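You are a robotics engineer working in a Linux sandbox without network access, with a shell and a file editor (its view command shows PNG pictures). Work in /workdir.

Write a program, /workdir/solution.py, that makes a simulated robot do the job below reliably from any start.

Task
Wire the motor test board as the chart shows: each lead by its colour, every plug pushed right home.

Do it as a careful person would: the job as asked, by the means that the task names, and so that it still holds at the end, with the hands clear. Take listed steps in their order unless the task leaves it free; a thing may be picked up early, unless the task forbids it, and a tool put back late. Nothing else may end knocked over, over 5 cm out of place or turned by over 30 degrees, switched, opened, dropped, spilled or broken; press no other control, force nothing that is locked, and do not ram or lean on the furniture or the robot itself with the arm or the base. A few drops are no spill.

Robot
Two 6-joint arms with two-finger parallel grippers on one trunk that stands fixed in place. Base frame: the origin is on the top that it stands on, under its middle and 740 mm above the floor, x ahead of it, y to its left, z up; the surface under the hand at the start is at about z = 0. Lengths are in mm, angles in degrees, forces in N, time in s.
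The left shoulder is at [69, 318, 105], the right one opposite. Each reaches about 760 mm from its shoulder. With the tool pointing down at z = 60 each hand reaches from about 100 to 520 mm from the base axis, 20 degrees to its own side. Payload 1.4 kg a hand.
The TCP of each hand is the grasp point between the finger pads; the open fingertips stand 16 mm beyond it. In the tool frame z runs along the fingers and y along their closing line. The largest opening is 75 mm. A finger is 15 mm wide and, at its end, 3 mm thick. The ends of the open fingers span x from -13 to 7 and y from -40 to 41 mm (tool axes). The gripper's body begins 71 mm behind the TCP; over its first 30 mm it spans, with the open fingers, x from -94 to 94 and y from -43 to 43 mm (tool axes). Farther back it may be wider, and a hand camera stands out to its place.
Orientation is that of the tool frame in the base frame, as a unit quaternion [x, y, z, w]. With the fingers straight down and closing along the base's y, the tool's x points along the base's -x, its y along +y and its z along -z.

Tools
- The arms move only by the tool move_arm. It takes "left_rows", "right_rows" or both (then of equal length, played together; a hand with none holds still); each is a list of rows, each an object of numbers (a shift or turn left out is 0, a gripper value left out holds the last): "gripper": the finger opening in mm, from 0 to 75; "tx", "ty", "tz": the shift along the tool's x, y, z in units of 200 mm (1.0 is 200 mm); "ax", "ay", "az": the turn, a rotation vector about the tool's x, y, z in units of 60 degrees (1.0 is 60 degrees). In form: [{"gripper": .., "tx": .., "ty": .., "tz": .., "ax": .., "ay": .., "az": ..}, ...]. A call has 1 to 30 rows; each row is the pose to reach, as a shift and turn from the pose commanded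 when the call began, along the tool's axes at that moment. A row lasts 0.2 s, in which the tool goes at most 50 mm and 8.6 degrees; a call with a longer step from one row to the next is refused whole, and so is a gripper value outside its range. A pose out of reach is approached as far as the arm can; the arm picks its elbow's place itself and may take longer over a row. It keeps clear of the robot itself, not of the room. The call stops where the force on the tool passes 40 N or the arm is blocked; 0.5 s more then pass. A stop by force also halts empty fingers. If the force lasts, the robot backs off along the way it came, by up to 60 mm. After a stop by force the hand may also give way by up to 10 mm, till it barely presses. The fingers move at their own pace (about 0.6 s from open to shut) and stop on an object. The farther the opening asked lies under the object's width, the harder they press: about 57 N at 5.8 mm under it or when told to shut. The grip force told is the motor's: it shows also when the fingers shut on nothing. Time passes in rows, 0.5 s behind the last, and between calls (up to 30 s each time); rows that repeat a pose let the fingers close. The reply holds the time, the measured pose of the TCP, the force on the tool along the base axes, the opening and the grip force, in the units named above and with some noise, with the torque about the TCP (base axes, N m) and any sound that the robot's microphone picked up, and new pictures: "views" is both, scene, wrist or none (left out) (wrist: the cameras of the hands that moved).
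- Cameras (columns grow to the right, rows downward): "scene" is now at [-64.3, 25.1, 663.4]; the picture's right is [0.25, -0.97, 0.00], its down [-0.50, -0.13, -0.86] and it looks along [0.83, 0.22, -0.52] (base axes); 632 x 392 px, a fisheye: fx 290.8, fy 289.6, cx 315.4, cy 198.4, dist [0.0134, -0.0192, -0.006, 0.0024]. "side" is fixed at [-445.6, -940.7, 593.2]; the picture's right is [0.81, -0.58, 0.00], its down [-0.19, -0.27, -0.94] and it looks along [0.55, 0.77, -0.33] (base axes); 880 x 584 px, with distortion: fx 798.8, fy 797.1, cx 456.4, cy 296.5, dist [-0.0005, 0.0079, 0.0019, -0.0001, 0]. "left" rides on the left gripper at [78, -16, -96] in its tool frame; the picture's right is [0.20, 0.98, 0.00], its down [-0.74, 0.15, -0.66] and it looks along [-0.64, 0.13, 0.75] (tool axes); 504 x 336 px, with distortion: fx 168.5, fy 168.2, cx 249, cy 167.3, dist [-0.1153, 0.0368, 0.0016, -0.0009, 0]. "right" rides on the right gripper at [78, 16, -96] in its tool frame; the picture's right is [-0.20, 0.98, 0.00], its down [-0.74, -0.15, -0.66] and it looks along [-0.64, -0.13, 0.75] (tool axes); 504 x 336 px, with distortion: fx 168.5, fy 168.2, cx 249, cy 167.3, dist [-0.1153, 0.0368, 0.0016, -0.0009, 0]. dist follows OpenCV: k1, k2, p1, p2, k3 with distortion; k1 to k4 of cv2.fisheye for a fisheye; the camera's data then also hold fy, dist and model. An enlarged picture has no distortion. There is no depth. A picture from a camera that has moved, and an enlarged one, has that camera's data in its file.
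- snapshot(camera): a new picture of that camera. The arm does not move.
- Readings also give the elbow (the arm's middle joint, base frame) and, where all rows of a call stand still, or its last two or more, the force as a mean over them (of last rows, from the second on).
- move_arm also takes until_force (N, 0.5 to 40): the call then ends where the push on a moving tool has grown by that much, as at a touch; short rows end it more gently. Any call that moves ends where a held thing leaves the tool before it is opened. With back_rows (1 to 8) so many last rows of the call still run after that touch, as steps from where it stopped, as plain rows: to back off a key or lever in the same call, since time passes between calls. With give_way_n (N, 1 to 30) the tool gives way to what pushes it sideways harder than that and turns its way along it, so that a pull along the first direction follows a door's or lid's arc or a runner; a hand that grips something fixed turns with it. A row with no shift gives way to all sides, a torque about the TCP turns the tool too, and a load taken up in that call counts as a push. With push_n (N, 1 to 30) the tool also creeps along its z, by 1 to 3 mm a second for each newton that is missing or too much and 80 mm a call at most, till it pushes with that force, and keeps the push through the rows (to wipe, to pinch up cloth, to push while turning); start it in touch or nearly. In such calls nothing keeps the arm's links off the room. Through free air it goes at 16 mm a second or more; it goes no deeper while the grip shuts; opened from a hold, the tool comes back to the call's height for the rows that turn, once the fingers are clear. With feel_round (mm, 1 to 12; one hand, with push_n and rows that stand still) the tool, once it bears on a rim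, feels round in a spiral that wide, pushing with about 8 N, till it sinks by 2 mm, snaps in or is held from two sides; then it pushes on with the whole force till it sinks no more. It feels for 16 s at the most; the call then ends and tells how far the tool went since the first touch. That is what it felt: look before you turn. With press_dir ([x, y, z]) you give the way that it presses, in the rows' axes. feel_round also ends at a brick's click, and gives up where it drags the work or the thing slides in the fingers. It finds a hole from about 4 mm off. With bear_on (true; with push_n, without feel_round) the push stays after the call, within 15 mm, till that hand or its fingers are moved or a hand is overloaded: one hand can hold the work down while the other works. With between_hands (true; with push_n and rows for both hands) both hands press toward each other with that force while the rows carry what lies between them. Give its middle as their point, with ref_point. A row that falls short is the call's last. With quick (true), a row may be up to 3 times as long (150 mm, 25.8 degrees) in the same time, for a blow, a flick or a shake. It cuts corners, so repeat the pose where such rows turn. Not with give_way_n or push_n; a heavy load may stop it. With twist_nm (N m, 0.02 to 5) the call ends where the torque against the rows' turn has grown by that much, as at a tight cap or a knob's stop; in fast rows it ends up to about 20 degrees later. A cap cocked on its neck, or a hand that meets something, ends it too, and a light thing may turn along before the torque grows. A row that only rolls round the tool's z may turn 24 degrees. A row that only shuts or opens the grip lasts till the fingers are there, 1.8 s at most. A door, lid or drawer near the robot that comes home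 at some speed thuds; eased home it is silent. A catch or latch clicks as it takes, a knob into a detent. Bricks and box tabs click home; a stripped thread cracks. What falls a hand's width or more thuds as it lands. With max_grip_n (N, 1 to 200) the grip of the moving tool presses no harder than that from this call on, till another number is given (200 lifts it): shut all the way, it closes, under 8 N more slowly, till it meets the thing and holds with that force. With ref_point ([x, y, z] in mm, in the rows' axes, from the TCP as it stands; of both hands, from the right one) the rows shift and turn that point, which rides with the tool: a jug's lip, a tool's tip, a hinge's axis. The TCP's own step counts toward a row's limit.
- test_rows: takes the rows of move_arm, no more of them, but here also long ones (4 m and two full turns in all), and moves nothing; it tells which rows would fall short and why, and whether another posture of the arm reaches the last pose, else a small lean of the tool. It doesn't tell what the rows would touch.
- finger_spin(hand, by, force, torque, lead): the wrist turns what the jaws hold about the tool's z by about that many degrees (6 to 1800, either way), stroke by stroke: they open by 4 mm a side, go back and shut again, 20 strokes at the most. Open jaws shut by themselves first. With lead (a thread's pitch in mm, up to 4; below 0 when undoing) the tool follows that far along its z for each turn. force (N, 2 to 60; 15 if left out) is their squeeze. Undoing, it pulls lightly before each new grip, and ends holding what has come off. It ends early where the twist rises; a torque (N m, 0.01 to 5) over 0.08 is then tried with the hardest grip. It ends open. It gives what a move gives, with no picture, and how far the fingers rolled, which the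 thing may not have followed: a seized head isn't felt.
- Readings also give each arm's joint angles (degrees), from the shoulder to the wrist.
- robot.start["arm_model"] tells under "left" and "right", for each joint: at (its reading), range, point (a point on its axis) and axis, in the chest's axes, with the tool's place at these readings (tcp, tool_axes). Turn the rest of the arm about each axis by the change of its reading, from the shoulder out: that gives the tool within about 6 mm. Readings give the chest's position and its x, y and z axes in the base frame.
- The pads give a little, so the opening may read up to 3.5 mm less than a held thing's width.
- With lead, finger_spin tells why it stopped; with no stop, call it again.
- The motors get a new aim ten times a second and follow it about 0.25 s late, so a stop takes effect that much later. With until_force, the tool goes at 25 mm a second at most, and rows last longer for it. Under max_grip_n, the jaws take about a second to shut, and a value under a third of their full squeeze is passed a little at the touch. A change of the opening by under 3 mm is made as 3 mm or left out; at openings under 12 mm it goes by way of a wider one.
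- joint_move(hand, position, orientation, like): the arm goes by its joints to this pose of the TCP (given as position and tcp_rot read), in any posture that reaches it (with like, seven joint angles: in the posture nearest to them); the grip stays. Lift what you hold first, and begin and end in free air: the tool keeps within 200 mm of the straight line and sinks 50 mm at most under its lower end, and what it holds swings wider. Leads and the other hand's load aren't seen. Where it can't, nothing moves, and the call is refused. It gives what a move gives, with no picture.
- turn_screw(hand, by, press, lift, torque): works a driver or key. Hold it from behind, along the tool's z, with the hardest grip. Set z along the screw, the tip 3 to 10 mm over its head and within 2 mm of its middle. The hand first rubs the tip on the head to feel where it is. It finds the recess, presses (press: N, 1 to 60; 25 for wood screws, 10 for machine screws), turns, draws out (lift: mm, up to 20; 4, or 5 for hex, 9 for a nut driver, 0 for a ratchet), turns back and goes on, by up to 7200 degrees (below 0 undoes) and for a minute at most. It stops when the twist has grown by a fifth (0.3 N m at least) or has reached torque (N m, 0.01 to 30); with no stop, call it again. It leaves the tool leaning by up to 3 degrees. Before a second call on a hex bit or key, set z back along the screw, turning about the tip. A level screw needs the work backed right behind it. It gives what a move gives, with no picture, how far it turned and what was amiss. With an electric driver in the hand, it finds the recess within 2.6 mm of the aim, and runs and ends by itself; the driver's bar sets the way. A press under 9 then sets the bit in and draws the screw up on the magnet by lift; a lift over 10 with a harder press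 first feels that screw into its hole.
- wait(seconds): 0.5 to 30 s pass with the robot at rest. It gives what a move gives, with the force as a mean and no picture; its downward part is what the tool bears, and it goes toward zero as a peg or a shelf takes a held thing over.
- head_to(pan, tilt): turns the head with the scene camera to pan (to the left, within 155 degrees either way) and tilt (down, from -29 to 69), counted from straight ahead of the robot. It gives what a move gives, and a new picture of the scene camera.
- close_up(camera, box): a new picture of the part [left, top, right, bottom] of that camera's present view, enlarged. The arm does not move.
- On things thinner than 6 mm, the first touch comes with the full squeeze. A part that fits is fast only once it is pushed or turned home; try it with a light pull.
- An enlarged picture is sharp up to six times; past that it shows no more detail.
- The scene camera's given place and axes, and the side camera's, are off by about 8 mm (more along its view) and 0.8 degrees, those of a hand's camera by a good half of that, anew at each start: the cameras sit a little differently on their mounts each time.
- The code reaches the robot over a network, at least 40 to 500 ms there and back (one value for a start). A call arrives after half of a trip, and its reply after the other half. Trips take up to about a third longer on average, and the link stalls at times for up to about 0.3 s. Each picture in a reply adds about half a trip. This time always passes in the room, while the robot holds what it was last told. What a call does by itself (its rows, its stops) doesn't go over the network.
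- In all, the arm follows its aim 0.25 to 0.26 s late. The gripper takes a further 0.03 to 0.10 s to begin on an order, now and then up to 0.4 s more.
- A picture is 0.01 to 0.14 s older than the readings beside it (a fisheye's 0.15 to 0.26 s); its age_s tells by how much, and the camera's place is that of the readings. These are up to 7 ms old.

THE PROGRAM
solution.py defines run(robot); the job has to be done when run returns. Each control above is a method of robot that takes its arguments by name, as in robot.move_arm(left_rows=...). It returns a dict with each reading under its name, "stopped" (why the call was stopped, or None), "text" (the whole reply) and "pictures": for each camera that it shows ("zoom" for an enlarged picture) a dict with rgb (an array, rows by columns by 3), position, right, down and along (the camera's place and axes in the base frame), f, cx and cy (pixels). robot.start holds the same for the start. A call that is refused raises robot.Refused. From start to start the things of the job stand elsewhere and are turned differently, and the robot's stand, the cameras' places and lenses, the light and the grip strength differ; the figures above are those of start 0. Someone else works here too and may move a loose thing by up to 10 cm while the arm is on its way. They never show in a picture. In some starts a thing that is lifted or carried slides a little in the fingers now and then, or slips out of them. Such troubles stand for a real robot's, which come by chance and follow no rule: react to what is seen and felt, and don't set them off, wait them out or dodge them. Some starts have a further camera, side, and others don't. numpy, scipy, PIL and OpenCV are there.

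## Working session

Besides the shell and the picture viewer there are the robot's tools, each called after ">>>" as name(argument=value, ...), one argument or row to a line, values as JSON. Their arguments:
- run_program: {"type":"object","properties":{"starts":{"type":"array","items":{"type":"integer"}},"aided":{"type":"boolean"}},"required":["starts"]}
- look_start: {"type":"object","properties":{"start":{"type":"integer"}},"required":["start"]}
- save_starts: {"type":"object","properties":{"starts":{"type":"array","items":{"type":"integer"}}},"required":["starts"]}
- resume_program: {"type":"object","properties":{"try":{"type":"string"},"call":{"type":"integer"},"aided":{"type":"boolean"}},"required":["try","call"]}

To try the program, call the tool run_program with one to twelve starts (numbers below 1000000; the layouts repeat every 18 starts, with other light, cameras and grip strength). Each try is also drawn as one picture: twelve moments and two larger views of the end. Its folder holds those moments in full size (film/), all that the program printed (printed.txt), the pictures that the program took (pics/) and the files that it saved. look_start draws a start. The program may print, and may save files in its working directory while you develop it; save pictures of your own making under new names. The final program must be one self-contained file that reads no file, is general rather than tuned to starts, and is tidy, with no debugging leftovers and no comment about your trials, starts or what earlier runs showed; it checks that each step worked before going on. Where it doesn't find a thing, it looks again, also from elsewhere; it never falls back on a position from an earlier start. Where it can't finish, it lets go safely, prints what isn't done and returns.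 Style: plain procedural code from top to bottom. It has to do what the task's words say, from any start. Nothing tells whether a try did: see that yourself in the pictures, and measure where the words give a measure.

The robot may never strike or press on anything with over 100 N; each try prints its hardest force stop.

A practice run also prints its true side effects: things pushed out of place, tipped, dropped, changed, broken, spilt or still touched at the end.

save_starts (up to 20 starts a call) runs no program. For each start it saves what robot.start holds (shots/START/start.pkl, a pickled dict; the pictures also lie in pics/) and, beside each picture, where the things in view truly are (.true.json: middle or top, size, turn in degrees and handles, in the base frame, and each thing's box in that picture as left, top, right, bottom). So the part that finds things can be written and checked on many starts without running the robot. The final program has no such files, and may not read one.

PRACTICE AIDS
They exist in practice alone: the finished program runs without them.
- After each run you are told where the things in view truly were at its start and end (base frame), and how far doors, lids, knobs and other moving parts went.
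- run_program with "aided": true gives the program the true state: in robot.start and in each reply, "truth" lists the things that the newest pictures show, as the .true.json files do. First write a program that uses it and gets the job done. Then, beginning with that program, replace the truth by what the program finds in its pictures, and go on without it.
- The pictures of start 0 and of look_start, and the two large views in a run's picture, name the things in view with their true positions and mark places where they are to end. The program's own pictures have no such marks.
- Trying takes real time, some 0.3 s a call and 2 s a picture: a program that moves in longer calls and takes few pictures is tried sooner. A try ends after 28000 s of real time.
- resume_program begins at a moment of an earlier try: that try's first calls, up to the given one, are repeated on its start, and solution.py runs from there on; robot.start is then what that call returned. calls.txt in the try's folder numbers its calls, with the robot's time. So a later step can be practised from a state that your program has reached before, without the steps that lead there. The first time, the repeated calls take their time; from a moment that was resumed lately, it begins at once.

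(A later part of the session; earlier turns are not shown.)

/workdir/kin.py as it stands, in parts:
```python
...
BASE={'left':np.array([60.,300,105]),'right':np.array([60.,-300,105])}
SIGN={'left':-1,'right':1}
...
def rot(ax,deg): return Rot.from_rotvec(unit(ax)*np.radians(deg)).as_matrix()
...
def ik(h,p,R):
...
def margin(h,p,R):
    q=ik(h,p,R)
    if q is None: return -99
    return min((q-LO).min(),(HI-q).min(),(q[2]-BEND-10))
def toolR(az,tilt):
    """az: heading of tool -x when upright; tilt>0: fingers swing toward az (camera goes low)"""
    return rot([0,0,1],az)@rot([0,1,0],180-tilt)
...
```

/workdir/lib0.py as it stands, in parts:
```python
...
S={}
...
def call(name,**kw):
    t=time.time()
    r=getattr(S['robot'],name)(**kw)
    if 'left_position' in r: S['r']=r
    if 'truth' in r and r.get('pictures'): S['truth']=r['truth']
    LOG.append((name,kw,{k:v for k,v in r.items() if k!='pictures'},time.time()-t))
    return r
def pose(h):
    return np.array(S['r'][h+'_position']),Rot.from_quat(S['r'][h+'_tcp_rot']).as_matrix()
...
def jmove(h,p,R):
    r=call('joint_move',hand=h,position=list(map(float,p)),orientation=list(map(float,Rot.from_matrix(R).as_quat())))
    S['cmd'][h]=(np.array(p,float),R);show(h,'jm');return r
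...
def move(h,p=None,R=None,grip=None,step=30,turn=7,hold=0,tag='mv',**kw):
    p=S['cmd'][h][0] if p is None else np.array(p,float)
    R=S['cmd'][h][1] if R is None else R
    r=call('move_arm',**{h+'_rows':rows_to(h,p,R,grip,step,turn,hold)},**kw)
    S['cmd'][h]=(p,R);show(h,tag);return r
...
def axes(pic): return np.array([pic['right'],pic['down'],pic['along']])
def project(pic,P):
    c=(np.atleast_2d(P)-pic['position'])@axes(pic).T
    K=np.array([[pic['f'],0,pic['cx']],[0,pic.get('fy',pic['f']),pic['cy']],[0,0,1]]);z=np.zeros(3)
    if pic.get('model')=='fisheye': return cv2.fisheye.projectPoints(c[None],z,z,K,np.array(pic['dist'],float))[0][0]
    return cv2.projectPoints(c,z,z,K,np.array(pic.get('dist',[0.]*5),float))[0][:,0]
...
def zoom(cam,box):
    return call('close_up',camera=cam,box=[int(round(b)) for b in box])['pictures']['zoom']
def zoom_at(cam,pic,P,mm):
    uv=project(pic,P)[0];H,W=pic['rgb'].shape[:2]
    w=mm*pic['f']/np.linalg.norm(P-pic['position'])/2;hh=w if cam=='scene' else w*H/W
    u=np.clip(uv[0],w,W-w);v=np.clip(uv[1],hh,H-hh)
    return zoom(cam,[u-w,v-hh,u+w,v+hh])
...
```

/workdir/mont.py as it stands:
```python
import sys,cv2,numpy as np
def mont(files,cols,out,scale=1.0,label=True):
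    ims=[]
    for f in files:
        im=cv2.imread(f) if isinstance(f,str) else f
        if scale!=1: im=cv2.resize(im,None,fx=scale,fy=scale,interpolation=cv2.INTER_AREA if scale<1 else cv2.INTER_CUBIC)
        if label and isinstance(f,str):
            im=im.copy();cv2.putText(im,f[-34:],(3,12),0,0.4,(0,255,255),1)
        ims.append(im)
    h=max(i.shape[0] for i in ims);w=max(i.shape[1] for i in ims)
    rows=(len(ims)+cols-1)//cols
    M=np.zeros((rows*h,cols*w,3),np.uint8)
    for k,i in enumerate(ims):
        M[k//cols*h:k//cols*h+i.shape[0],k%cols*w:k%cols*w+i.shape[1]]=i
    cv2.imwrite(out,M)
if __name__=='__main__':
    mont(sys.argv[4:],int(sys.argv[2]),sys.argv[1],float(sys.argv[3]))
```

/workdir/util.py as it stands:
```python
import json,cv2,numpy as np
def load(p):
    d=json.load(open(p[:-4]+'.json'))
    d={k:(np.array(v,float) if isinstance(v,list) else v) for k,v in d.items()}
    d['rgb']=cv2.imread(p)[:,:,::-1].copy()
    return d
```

View /workdir/v/a.png

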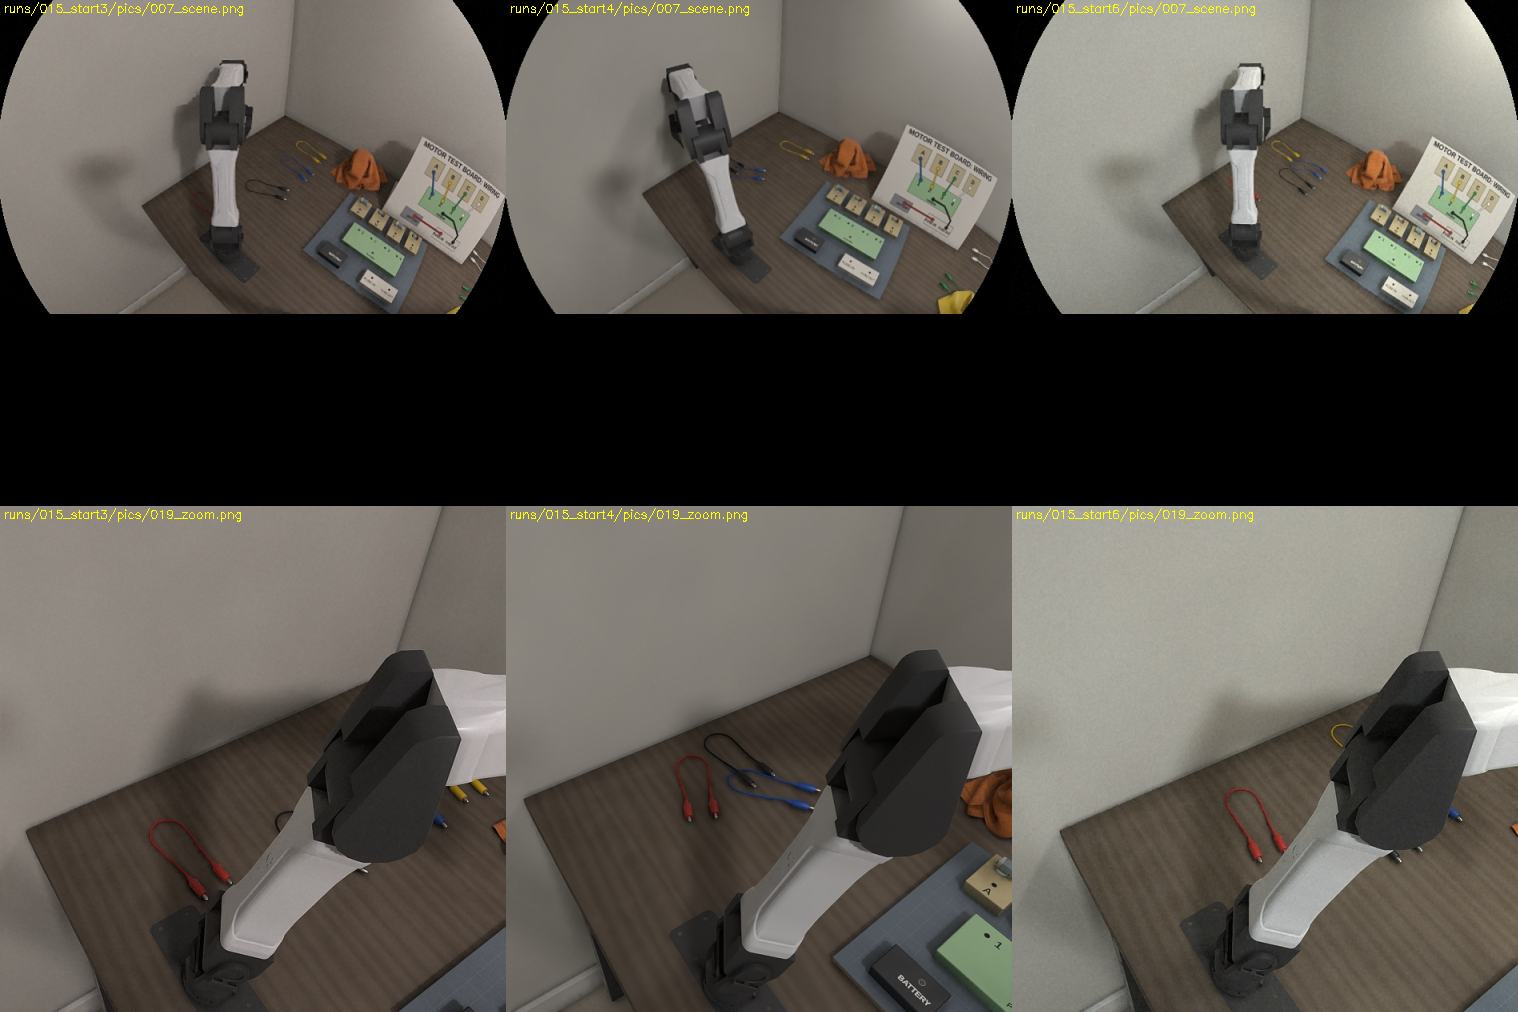

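```bash
cd /workdir && cat > t.py <<'EOF'
exec(open('kin.py').read()+open('lib0.py').read())
from util import load
from mont import mont
ims=[]
for s in range(18):
    d=pickle.load(open(f'shots/{s}/start.pkl','rb'));pic=d['pictures']['scene']
    xs=np.arange(1000,-200,-4.);ys=np.arange(1000,-1000,-4.)
    X,Y=np.meshgrid(xs,ys,indexing='ij')
    P=np.c_[X.ravel(),Y.ravel(),0*X.ravel()]
    uv=project(pic,P).reshape(*X.shape,2).astype(np.float32)
    im=cv2.remap(pic['rgb'],uv,None,cv2.INTER_LINEAR)[:,:,::-1].copy()
    for x in range(0,1000,200):
        for y in range(-800,1000,200): cv2.circle(im,((1000-y)//4,(1000-x)//4),1+(x==y==0)*2,(0,255,255),-1)
    cv2.putText(im,str(s),(5,15),0,.5,(0,0,255));ims.append(im)
mont(ims,4,'v/a.png')
EOF
python3 t.py
```

```text
(no output)
```

View /workdir/v/a.png

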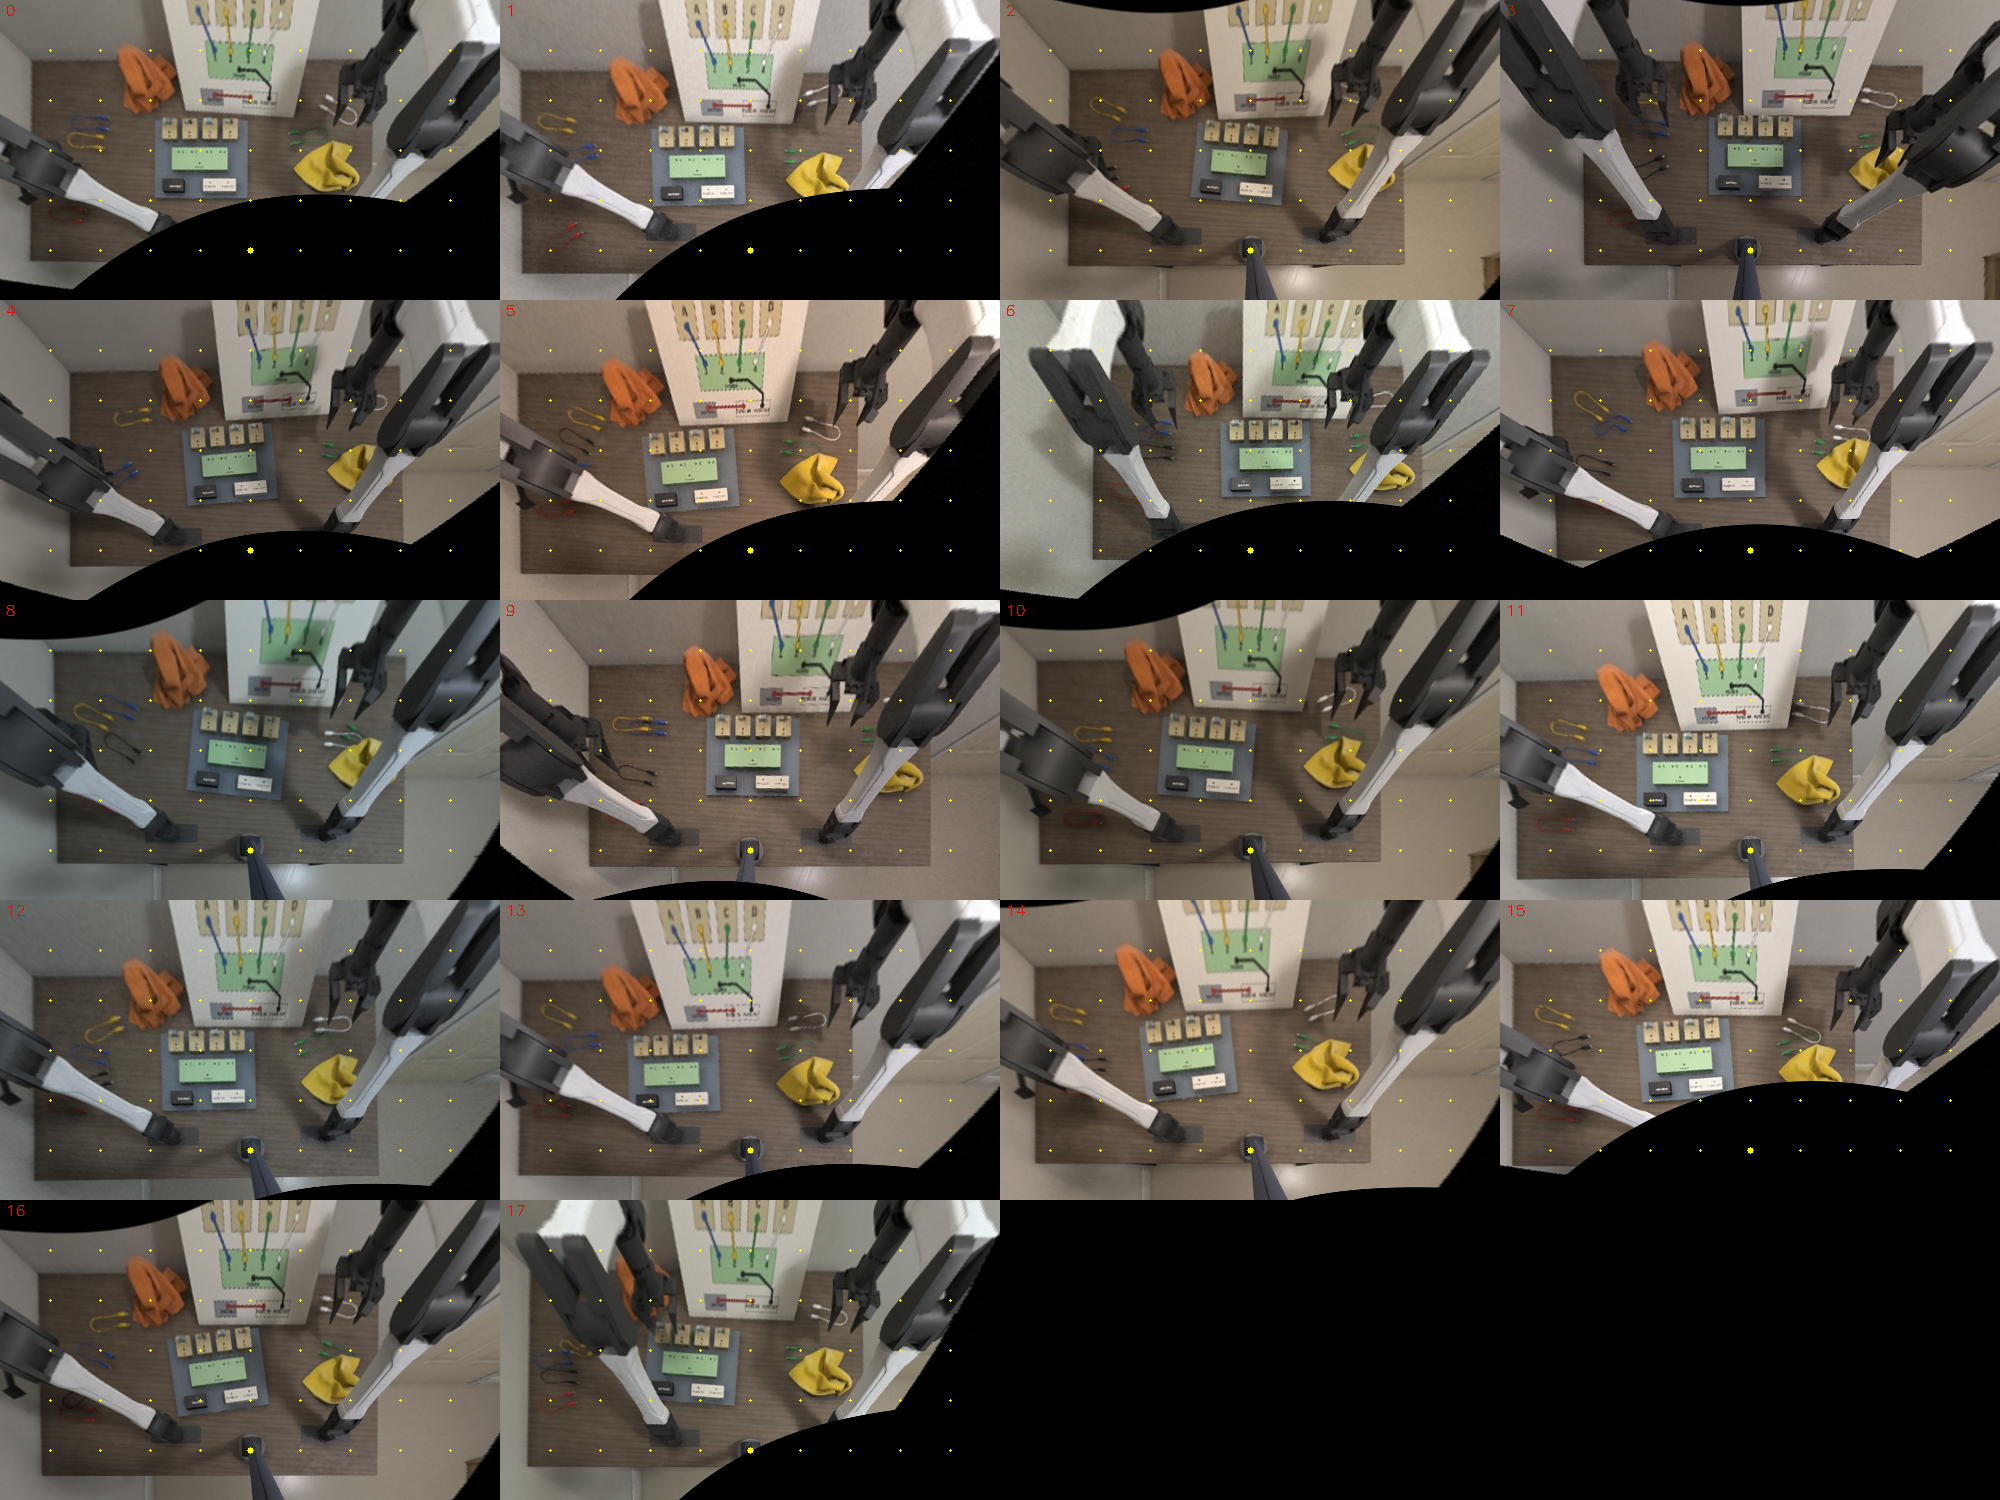

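```bash
cd /workdir; python3 - <<'EOF'
import cv2
from mont import mont
ims=[cv2.imread(f'runs/015_start{s}/pics/004_zoom.png')[:520] for s in (1,3,6)]
mont(ims,3,'v/a.png')
ims=[cv2.imread(f'runs/015_start{s}/pics/{n:03d}_zoom.png') for s in (1,3) for n in (9,11,12,14)]
mont([cv2.resize(i,None,fx=.8,fy=.8) for i in ims],4,'v/b.png')
EOF
```

```text
(no output)
```

View /workdir/v/a.png

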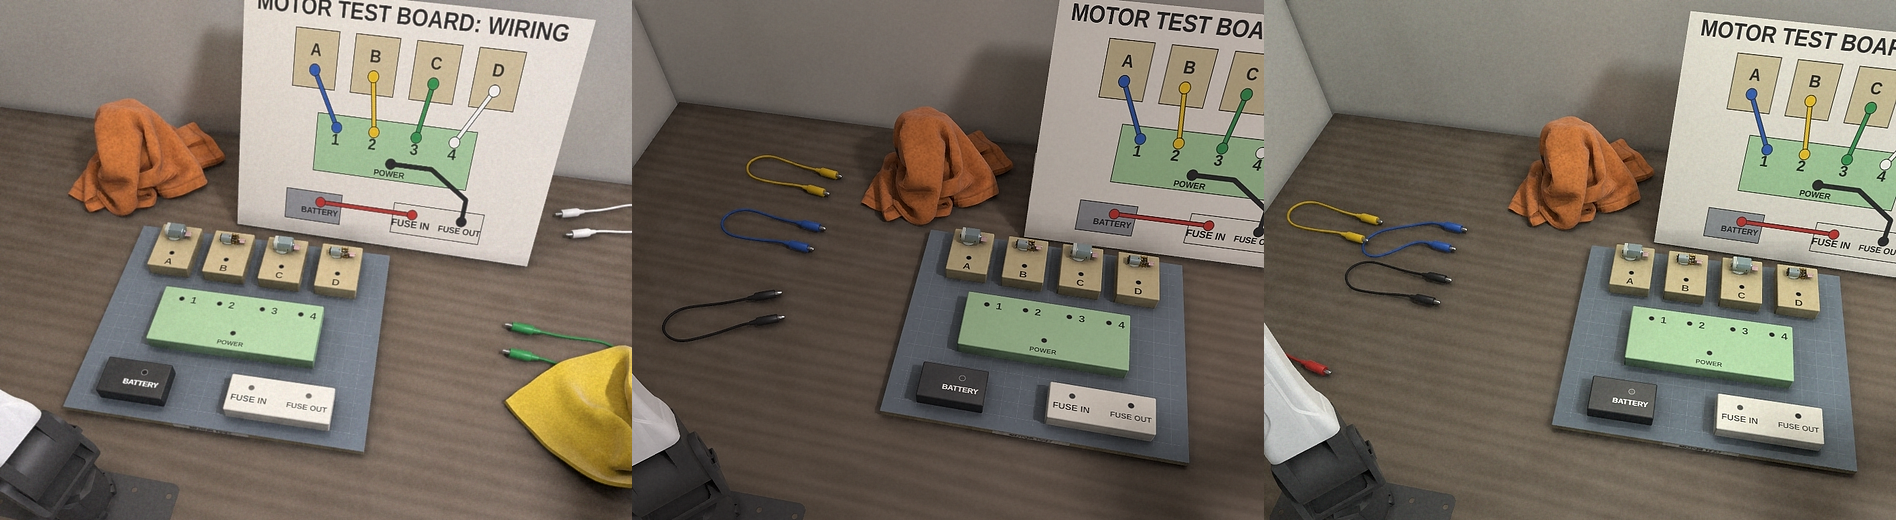

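View /workdir/v/b.png

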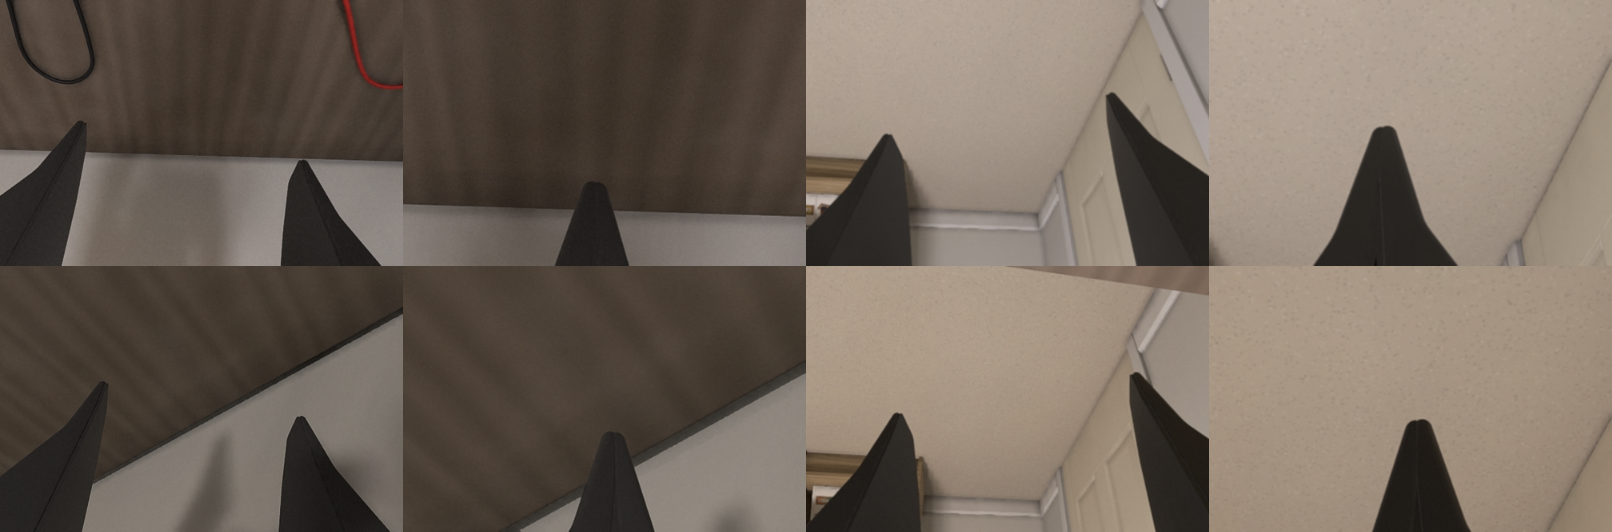

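```bash
cd /workdir && cat > vis0.py <<'EOF'
from scipy.optimize import least_squares
from scipy import ndimage
SOCKETS={'A':(116,114),'B':(116,38),'C':(116,-38),'D':(116,-114),'1':(42,78),'2':(42,28),'3':(42,-28),'4':(42,-78),'POWER':(0,0),'BATTERY':(-72,90),'FUSE IN':(-72,-40),'FUSE OUT':(-72,-108)}
PATTERN=np.array(list(SOCKETS.values()),float)
TOP=30.
def as_view(pic):
    return {'rgb':pic['rgb'],'pos':np.array(pic['position'],float),'axes':np.array([pic['right'],pic['down'],pic['along']],float),
            'K':np.array([[pic['f'],0,pic['cx']],[0,pic.get('fy',pic['f']),pic['cy']],[0,0,1.]])}
def to_pixel(view,points):
    c=(np.asarray(points,float)-view['pos'])@(view['K']@view['axes']).T
    return c[...,:2]/np.maximum(c[...,2:],1e-6)
def sight(view,pixels):
    pixels=np.asarray(pixels,float)
    d=np.concatenate([pixels,np.ones_like(pixels[...,:1])],-1)@np.linalg.inv(view['K']@view['axes']).T
    return d/np.linalg.norm(d,axis=-1,keepdims=True)
def on_level(view,pixels,z):
    d=sight(view,pixels)
    return view['pos']+d*(z-view['pos'][2])/d[...,2:]
def lift(xy,z):
    xy=np.asarray(xy,float)[...,:2]
    return np.concatenate([xy,np.full_like(xy[...,:1],z)],-1)
def flatten(view,image,corner,across,down,size):
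    H=view['K']@view['axes']@np.c_[across,down,np.asarray(corner)-view['pos']]
    return cv2.warpPerspective(image,H,tuple(int(n) for n in size),flags=cv2.WARP_INVERSE_MAP|cv2.INTER_LINEAR)
def sample(image,pixels):
    p=np.asarray(pixels,np.float32);n=p.size//2
    grid=np.zeros((-(-n//1024)*1024,2),np.float32);grid[:n]=p.reshape(-1,2)
    out=cv2.remap(image,grid.reshape(-1,1024,2),None,cv2.INTER_LINEAR,borderMode=cv2.BORDER_REPLICATE)
    return out.reshape(len(grid),-1)[:n].reshape(p.shape[:-1]+image.shape[2:])
def tone(view): return np.log(view['rgb'].astype(np.float32)+12)
def circle(n):
    a=np.arange(n)*2*np.pi/n
    return np.c_[np.cos(a),np.sin(a)]
def find_discs(view,lo,hi,mm=.8,most=40):
    lo=np.asarray(lo,float)
    img=cv2.GaussianBlur(flatten(view,tone(view),lift(lo,TOP),[mm,0,0],[0,mm,0],(hi-lo)/mm),(0,0),.4/mm)
    def moved(d): return cv2.warpAffine(img,np.c_[np.eye(2),-d/mm],img.shape[1::-1])
    def gap(a,b): return cv2.transform(cv2.absdiff(a,b),np.ones((1,3))/3)
    score,uneven,last=9,0,moved(5*circle(12)[-1])
    for u in circle(12):
        out=moved(5*u)
        score=np.minimum(score,np.maximum(gap(out,moved(1.8*u)),gap(out,moved(2.9*u))))
        uneven,last=uneven+gap(out,last)/12,out
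    score=score-uneven
    r,c=np.nonzero((score==ndimage.maximum_filter(score,int(8/mm)))&(score>.04))
    best=np.argsort(-score[r,c])[:most]
    return lo+mm*np.c_[c,r][best]
def disc_centre(view,xy):
    """outer rim fit; returns centre, radius, share of rim found"""
    img=cv2.GaussianBlur(tone(view),(0,0),.6);u=circle(32);radii=np.arange(1.5,5.6,.1)
    for _ in range(3):
        prof=sample(img,to_pixel(view,lift(xy+radii[:,None,None]*u,TOP)))
        gap=np.abs(np.exp(prof)-np.exp(np.median(prof[-8:],0))).mean(-1)
        level=.35*gap[:-10].max(0)
        edge=len(radii)-1-np.argmax(gap[::-1]>level,0)
        rim=radii[edge]+.05
        fit=least_squares(lambda p:rim-p[2]-u@p[:2],[0,0,np.median(rim)],loss='cauchy',f_scale=.15)
        xy=xy+fit.x[:2]
    return xy,fit.x[2],np.mean(np.abs(fit.fun)<.3)
def match_pattern(discs,most_turn=40,scale=.12,near=None):
    z,w=discs@[1,1j],PATTERN@[1,1j]
    i,j=np.nonzero(~np.eye(len(z),dtype=bool));best=(0,None)
    for a,b in zip(*np.triu_indices(len(w),1)):
        turn=(z[i]-z[j])/(w[a]-w[b]);shift=z[i]-turn*w[a]
        ok=(np.abs(np.abs(turn)-1)<scale)&(np.abs(np.angle(turn,deg=True))<most_turn)
        if near is not None: ok&=np.abs(shift-near@[1,1j])<45
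        if ok.any():
            d=np.abs((turn[ok,None]*w+shift[ok,None])[:,:,None]-z)
            fit=np.maximum(0,1-(d.min(2)/6)**2).sum(1);k=fit.argmax()
            if fit[k]>best[0]: best=(fit[k],d[k],turn[ok][k],shift[ok][k])
    if best[0]<4: return None
    found={n:discs[d.argmin()] for n,d in zip(SOCKETS,best[1]) if d.min()<6}
    return found,np.array([best[3].real,best[3].imag,np.angle(best[2],deg=True)]),abs(best[2])
EOF
cat > t.py <<'EOF'
exec(open('kin.py').read()+open('lib0.py').read()+open('vis0.py').read())
from util import load
for s in range(1,7):
    v=as_view(load(f'runs/015_start{s}/pics/004_zoom.png'));t=time.time()
    d=find_discs(v,[150,-300],np.array([600,500]));m=match_pattern(d)
    print(s,len(d),list(m[0]),m[1],m[2],time.time()-t)
    print('  ',np.array([disc_centre(v,xy)[1:] for xy in m[0].values()]).T)
EOF
python3 t.py
```

```text
1 40 ['A', 'B', 'C', 'D', '1', '2', '3', '4', 'POWER', 'BATTERY', 'FUSE IN', 'FUSE OUT'] [301.2 198.7   1.2] 1.0107174878814038 0.18724393844604492
   [[3.7 3.7 3.7 3.7 3.7 3.7 3.7 3.7 3.7 4.4 3.7 3.8]
 [1.  1.  1.  1.  1.  1.  1.  1.  1.  0.8 1.  1. ]]
2 40 ['A', 'B', 'C', 'D', '1', '2', '3', '4', 'POWER', 'BATTERY', 'FUSE IN', 'FUSE OUT'] [311.6  44.   -5.6] 0.9948484758659912 0.16382884979248047
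   [[3.6 3.7 3.7 3.7 3.7 3.7 3.7 3.7 3.7 4.6 3.8 3.8]
 [1.  1.  1.  1.  1.  1.  1.  1.  1.  1.  1.  1. ]]
3 40 ['A', 'B', 'C', 'D', '1', '2', '3', '4', 'POWER', 'BATTERY', 'FUSE IN', 'FUSE OUT'] [332.6 -19.6  -0.3] 1.007065163407584 0.170457124710083
   [[4.  4.  4.  3.9 3.9 3.9 3.9 3.9 3.9 4.5 4.  4. ]
 [1.  1.  1.  1.  1.  1.  1.  1.  1.  1.  1.  1. ]]
4 40 ['A', 'B', 'C', 'D', '1', '2', '3', '4', 'POWER', 'BATTERY', 'FUSE IN', 'FUSE OUT'] [304.9  81.6   4.8] 0.9846381477227419 0.1672508716583252
   [[3.7 3.7 3.7 3.7 3.7 3.8 3.7 3.7 3.7 4.5 3.8 3.8]
 [1.  1.  1.  1.  1.  1.  1.  1.  1.  1.  1.  1. ]]
5 40 ['A', 'B', 'C', 'D', '1', '2', '3', '4', 'POWER', 'BATTERY', 'FUSE IN', 'FUSE OUT'] [278.6 234.2   5.6] 1.0085571928500408 0.16374468803405762
   [[3.9 3.9 3.9 3.9 3.9 3.8 3.9 3.9 3.9 4.3 3.9 3.9]
 [1.  1.  1.  1.  1.  1.  1.  1.  1.  0.7 1.  1. ]]
6 40 ['A', 'B', 'C', 'D', '1', '2', '3', '4', 'POWER', 'BATTERY', 'FUSE IN', 'FUSE OUT'] [318.8 -64.    0.8] 0.9627276790388033 0.17911529541015625
   [[3.7 3.8 3.8 3.8 3.7 3.8 3.7 3.8 3.7 4.4 3.8 3.8]
 [1.  1.  1.  1.  1.  1.  1.  1.  1.  1.  1.  1. ]]
```

```bash
cd /workdir && cat >> lib0.py <<'EOF'
def look_at(P,mm):
    d=np.array(P)-[-64,25,663]
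    pic=call('head_to',pan=float(np.degrees(np.arctan2(d[1],d[0]))),tilt=float(min(68,np.degrees(np.arctan2(-d[2],np.hypot(d[0],d[1]))))))['pictures']['scene']
    return zoom_at('scene',pic,np.array(P,float),mm)
def at(h,az,r,z): return BASE[h]*[1,1,0]+[r*np.cos(np.radians(az)),r*np.sin(np.radians(az)),z]
EOF
cat > e7.py <<'EOF'
def main(robot):
    global show
    show=lambda *a:None
    mount={}
    for h in BASE:
        p,R=pose(h);pic=robot.start['pictures'][h];mount[h]=(pic,R.T@(pic['position']-p),axes(pic)@R)
    def park(h):
        a=-SIGN[h]*50;jmove(h,at(h,a,230,130),toolR(a,0))
    for h in BASE: park(h)
    v=as_view(look_at([350,100,0],800))
    _,b,_=match_pattern(find_discs(v,[150,-300],np.array([600,500])))
    out=[('scene',None,None,look_at([b[0]+20,b[1],30],380))]
    Rb=rot([0,0,1],b[2]);O=np.array([b[0],b[1],0]);P=lift(PATTERN,30)@Rb.T+O
    rng=np.random.default_rng(1)
    for h in BASE:
        n=0
        while n<22:
            az=rng.uniform(-110,110);tilt=rng.uniform(-15,45);R=toolR(az,tilt)@rot([1,0,0],rng.uniform(-10,10))
            p=O+[rng.uniform(-160,60),rng.uniform(-260,260),rng.uniform(95,170)]
            if margin(h,p,R)<4 or np.hypot(*(p-BASE[h])[:2])<180 or np.hypot(*p[:2])<230 or p[1]*SIGN[h]>180: continue
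            pic=dict(mount[h][0]);A=mount[h][2]@R.T;pic.update(position=p+R@mount[h][1],right=A[0],down=A[1],along=A[2])
            c=(P-pic['position'])@A.T
            uv=project(pic,P);ok=(c[:,2]>.6*np.linalg.norm(c,axis=1))&(uv[:,1]>15)&(uv[:,1]<135+np.abs(uv[:,0]-249))
            if ok.sum()<9: continue
            try: jmove(h,p,R)
            except robot.Refused: continue
            if n==0:
                out.append((h+'open',dict(S['r'],pictures=0),None,zoom(h,[165,90,333,202])))
                move(h,grip=0);out.append((h+'shut',dict(S['r'],pictures=0),None,zoom(h,[207,110,291,166])))
            else: call('wait',seconds=.5)
            lo,hi=np.maximum(uv[ok].min(0)-16,0),np.minimum(uv[ok].max(0)+16,[504,336])
            out.append((h,dict(S['r'],pictures=0),ik(h,p,R),zoom(h,[*lo,*hi])));n+=1
        park(h)
    pickle.dump((b,mount,out),open('cal.pkl','wb'))
EOF
cat kin.py lib0.py vis0.py e7.py > solution.py
```

```text
(no output)
```

>>> run_program(
  starts=[1,2,3,4],
)

```text
start 1: the program ran to its end; ended at 129 s after 144 calls; force stops 0; side effects: none; picture: runs/016_start1/film.png
truly, at the start (base frame, mm): red lead middle [21.0, 741.0, 3.0]; red plug middle [48.0, 661.0, 6.0], turned 32.0 degrees; red plug middle [83.0, 684.0, 6.0], turned -147.0 degrees; black lead middle [271.0, 739.0, 3.0]; black plug middle [241.0, 660.0, 6.0], turned -7.0 degrees; black plug middle [283.0, 655.0, 6.0], turned 175.0 degrees; blue lead middle [354.0, 688.0, 3.0]; blue plug middle [352.0, 603.0, 6.0], turned 12.0 degrees; blue plug middle [393.0, 613.0, 6.0], turned -167.0 degrees; yellow lead middle [489.0, 766.0, 3.0]; yellow plug middle [452.0, 690.0, 6.0], turned -13.0 degrees; yellow plug middle [493.0, 682.0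, 6.0], turned 168.0 degrees; green lead middle [352.0, -252.0, 3.0]; green plug middle [336.0, -169.0, 6.0], turned 177.0 degrees; green plug middle [378.0, -172.0, 6.0], turned -4.0 degrees; white lead middle [612.0, -326.0, 3.0]
truly, at the end (base frame, mm): red lead middle [21.0, 741.0, 3.0]; red plug middle [48.0, 661.0, 6.0], turned 32.0 degrees; red plug middle [83.0, 684.0, 6.0], turned -147.0 degrees; black lead middle [271.0, 739.0, 3.0]; black plug middle [241.0, 660.0, 6.0], turned -7.0 degrees; black plug middle [283.0, 655.0, 6.0], turned 175.0 degrees; blue lead middle [354.0, 688.0, 3.0]; blue plug middle [352.0, 603.0, 6.0], turned 12.0 degrees; blue plug middle [393.0, 613.0, 6.0], turned -167.0 degrees; yellow lead middle [489.0, 766.0, 3.0]; yellow plug middle [452.0, 690.0, 6.0], turned -13.0 degrees; yellow plug middle [493.0, 682.0, 6.0], turned 168.0 degrees; green lead middle [352.0, -252.0, 3.0]; green plug middle [336.0, -169.0, 6.0], turned 177.0 degrees; green plug middle [378.0, -172.0, 6.0], turned -4.0 degrees; white lead middle [612.0, -326.0, 3.0]

start 2: the program ran to its end; ended at 117 s after 144 calls; force stops 0; side effects: none; picture: runs/016_start2/film.png
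truly, at the start (base frame, mm): red lead middle [209.0, 579.0, 3.0]; red plug middle [214.0, 494.0, 6.0], turned 17.0 degrees; red plug middle [254.0, 507.0, 6.0], turned -162.0 degrees; black lead middle [293.0, 634.0, 3.0]; black plug middle [293.0, 549.0, 6.0], turned 14.0 degrees; black plug middle [333.0, 560.0, 6.0], turned -165.0 degrees; blue lead middle [470.0, 516.0, 3.0]; blue plug middle [445.0, 435.0, 6.0], turned -3.0 degrees; blue plug middle [487.0, 433.0, 6.0], turned 178.0 degrees; yellow lead middle [586.0, 600.0, 3.0]; yellow plug middle [531.0, 535.0, 6.0], turned -27.0 degrees; yellow plug middle [569.0, 517.0, 6.0], turned 154.0 degrees; green lead middle [472.0, -463.0, 3.0]; green plug middle [425.0, -393.0, 6.0], turned -160.0 degrees; green plug middle [465.0, -379.0, 6.0], turned 19.0 degrees; white lead middle [625.0, -414.0, 3.0]
truly, at the end (base frame, mm): red lead middle [209.0, 579.0, 3.0]; red plug middle [214.0, 494.0, 6.0], turned 17.0 degrees; red plug middle [254.0, 507.0, 6.0], turned -162.0 degrees; black lead middle [293.0, 634.0, 3.0]; black plug middle [293.0, 549.0, 6.0], turned 14.0 degrees; black plug middle [333.0, 560.0, 6.0], turned -165.0 degrees; blue lead middle [470.0, 516.0, 3.0]; blue plug middle [445.0, 435.0, 6.0], turned -3.0 degrees; blue plug middle [487.0, 433.0, 6.0], turned 178.0 degrees; yellow lead middle [586.0, 600.0, 3.0]; yellow plug middle [531.0, 535.0, 6.0], turned -27.0 degrees; yellow plug middle [569.0, 517.0, 6.0], turned 154.0 degrees; green lead middle [472.0, -463.0, 3.0]; green plug middle [425.0, -393.0, 6.0], turned -160.0 degrees; green plug middle [465.0, -379.0, 6.0], turned 19.0 degrees; white lead middle [625.0, -414.0, 3.0]

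start 3: the program ran to its end; ended at 124 s after 144 calls; force stops 0; side effects: none; picture: runs/016_start3/film.png
truly, at the start (base frame, mm): red lead middle [127.0, 495.0, 3.0]; red plug middle [112.0, 412.0, 6.0], turned 3.0 degrees; red plug middle [153.0, 415.0, 6.0], turned -175.0 degrees; black lead middle [307.0, 409.0, 3.0]; black plug middle [321.0, 325.0, 6.0], turned 23.0 degrees; black plug middle [359.0, 342.0, 6.0], turned -156.0 degrees; blue lead middle [483.0, 404.0, 3.0]; blue plug middle [453.0, 325.0, 6.0], turned -7.0 degrees; blue plug middle [495.0, 321.0, 6.0], turned 174.0 degrees; yellow lead middle [603.0, 412.0, 3.0]; yellow plug middle [567.0, 336.0, 6.0], turned -11.0 degrees; yellow plug middle [609.0, 328.0, 6.0], turned 170.0 degrees; green lead middle [438.0, -551.0, 3.0]; green plug middle [413.0, -470.0, 6.0], turned -177.0 degrees; green plug middle [455.0, -468.0, 6.0], turned 3.0 degrees; white lead middle [604.0, -550.0, 3.0]
truly, at the end (base frame, mm): red lead middle [127.0, 495.0, 3.0]; red plug middle [112.0, 412.0, 6.0], turned 3.0 degrees; red plug middle [153.0, 415.0, 6.0], turned -175.0 degrees; black lead middle [307.0, 409.0, 3.0]; black plug middle [321.0, 325.0, 6.0], turned 23.0 degrees; black plug middle [359.0, 342.0, 6.0], turned -156.0 degrees; blue lead middle [483.0, 404.0, 3.0]; blue plug middle [453.0, 325.0, 6.0], turned -7.0 degrees; blue plug middle [495.0, 321.0, 6.0], turned 174.0 degrees; yellow lead middle [603.0, 412.0, 3.0]; yellow plug middle [567.0, 336.0, 6.0], turned -11.0 degrees; yellow plug middle [609.0, 328.0, 6.0], turned 170.0 degrees; green lead middle [438.0, -551.0, 3.0]; green plug middle [413.0, -470.0, 6.0], turned -177.0 degrees; green plug middle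 [455.0, -468.0, 6.0], turned 3.0 degrees; white lead middle [604.0, -550.0, 3.0]

start 4: the program ran to its end; ended at 127 s after 144 calls; force stops 0; side effects: none; picture: runs/016_start4/film.png
truly, at the start (base frame, mm): red lead middle [209.0, 629.0, 3.0]; red plug middle [157.0, 562.0, 6.0], turned -24.0 degrees; red plug middle [195.0, 545.0, 6.0], turned 157.0 degrees; black lead middle [292.0, 651.0, 3.0]; black plug middle [277.0, 568.0, 6.0], turned 3.0 degrees; black plug middle [320.0, 571.0, 6.0], turned -173.0 degrees; blue lead middle [287.0, 553.0, 3.0]; blue plug middle [317.0, 474.0, 6.0], turned 34.0 degrees; blue plug middle [351.0, 498.0, 6.0], turned -144.0 degrees; yellow lead middle [547.0, 502.0, 3.0]; yellow plug middle [532.0, 419.0, 6.0], turned 4.0 degrees; yellow plug middle [574.0, 422.0, 6.0], turned -175.0 degrees; green lead middle [376.0, -387.0, 3.0]; green plug middle [377.0, -304.0, 7.0], turned -57.0 degrees; green plug middle [420.0, -313.0, 6.0], turned 165.0 degrees; white lead middle [590.0, -499.0, 3.0]
truly, at the end (base frame, mm): red lead middle [209.0, 629.0, 3.0]; red plug middle [157.0, 562.0, 6.0], turned -24.0 degrees; red plug middle [195.0, 545.0, 6.0], turned 157.0 degrees; black lead middle [292.0, 651.0, 3.0]; black plug middle [277.0, 568.0, 6.0], turned 3.0 degrees; black plug middle [320.0, 571.0, 6.0], turned -173.0 degrees; blue lead middle [287.0, 553.0, 3.0]; blue plug middle [317.0, 474.0, 6.0], turned 34.0 degrees; blue plug middle [351.0, 498.0, 6.0], turned -144.0 degrees; yellow lead middle [547.0, 502.0, 3.0]; yellow plug middle [532.0, 419.0, 6.0], turned 4.0 degrees; yellow plug middle [574.0, 422.0, 6.0], turned -175.0 degrees; green lead middle [376.0, -387.0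, 3.0]; green plug middle [377.0, -304.0, 7.0], turned -57.0 degrees; green plug middle [420.0, -313.0, 6.0], turned 165.0 degrees; white lead middle [590.0, -499.0, 3.0]
```

```bash
cd /workdir && cat > t.py <<'EOF'
exec(open('kin.py').read()+open('lib0.py').read()+open('vis0.py').read())
from mont import mont
D={};ims=[]
for s in range(1,5):
    b,mount,out=pickle.load(open(f'runs/016_start{s}/cal.pkl','rb'));obs=[]
    for h,r,qc,pic in out:
        if h not in('left','right','scene'): continue
        v=as_view(pic)
        m=match_pattern(find_discs(v,b[:2]+[-130,-170],b[:2]+[170,170]),near=b[:2])
        f={}
        if m:
            for n,xy in m[0].items():
                c,rad,sh=disc_centre(v,xy)
                if sh>.8 and 2.9<rad<4.6: f[n]=to_pixel(v,lift(c,TOP))
        print(len(f),end=' ')
        if s==1 and len(ims)<9:
            im=v['rgb'][:,:,::-1].copy()
            for uv in f.values(): cv2.circle(im,tuple(np.int32(uv*16)),9*16,(0,0,255),1,16,4)
            ims.append(im[:336,:504])
        obs.append((h,r,qc,{k:x for k,x in v.items() if k!='rgb'},f))
    print();D[s]=(b,obs)
pickle.dump(D,open('cal.pkl','wb'));mont(ims,3,'v/a.png')
EOF
python3 t.py
```

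```text
12 4 10 2 8 8 8 8 8 8 10 3 7 10 8 7 8 8 7 7 7 9 7 0 9 6 8 7 7 8 5 0 10 10 8 5 8 6 8 7 6 8 8 7 9 
12 5 9 9 5 0 0 0 4 6 7 9 7 8 7 7 0 8 4 8 0 0 6 7 3 9 0 0 0 0 7 11 8 10 8 0 8 3 0 0 10 7 9 9 10 
12 4 3 0 0 3 0 7 8 4 6 0 4 0 8 0 0 6 5 5 0 7 3 9 9 11 8 8 10 10 8 8 9 11 9 9 8 6 7 9 7 11 11 10 10 
12 6 11 5 5 9 9 6 7 10 10 8 8 0 10 10 10 5 0 8 10 9 0 0 10 10 9 9 10 8 8 0 5 8 7 9 11 9 7 9 0 10 10 9 11 
```

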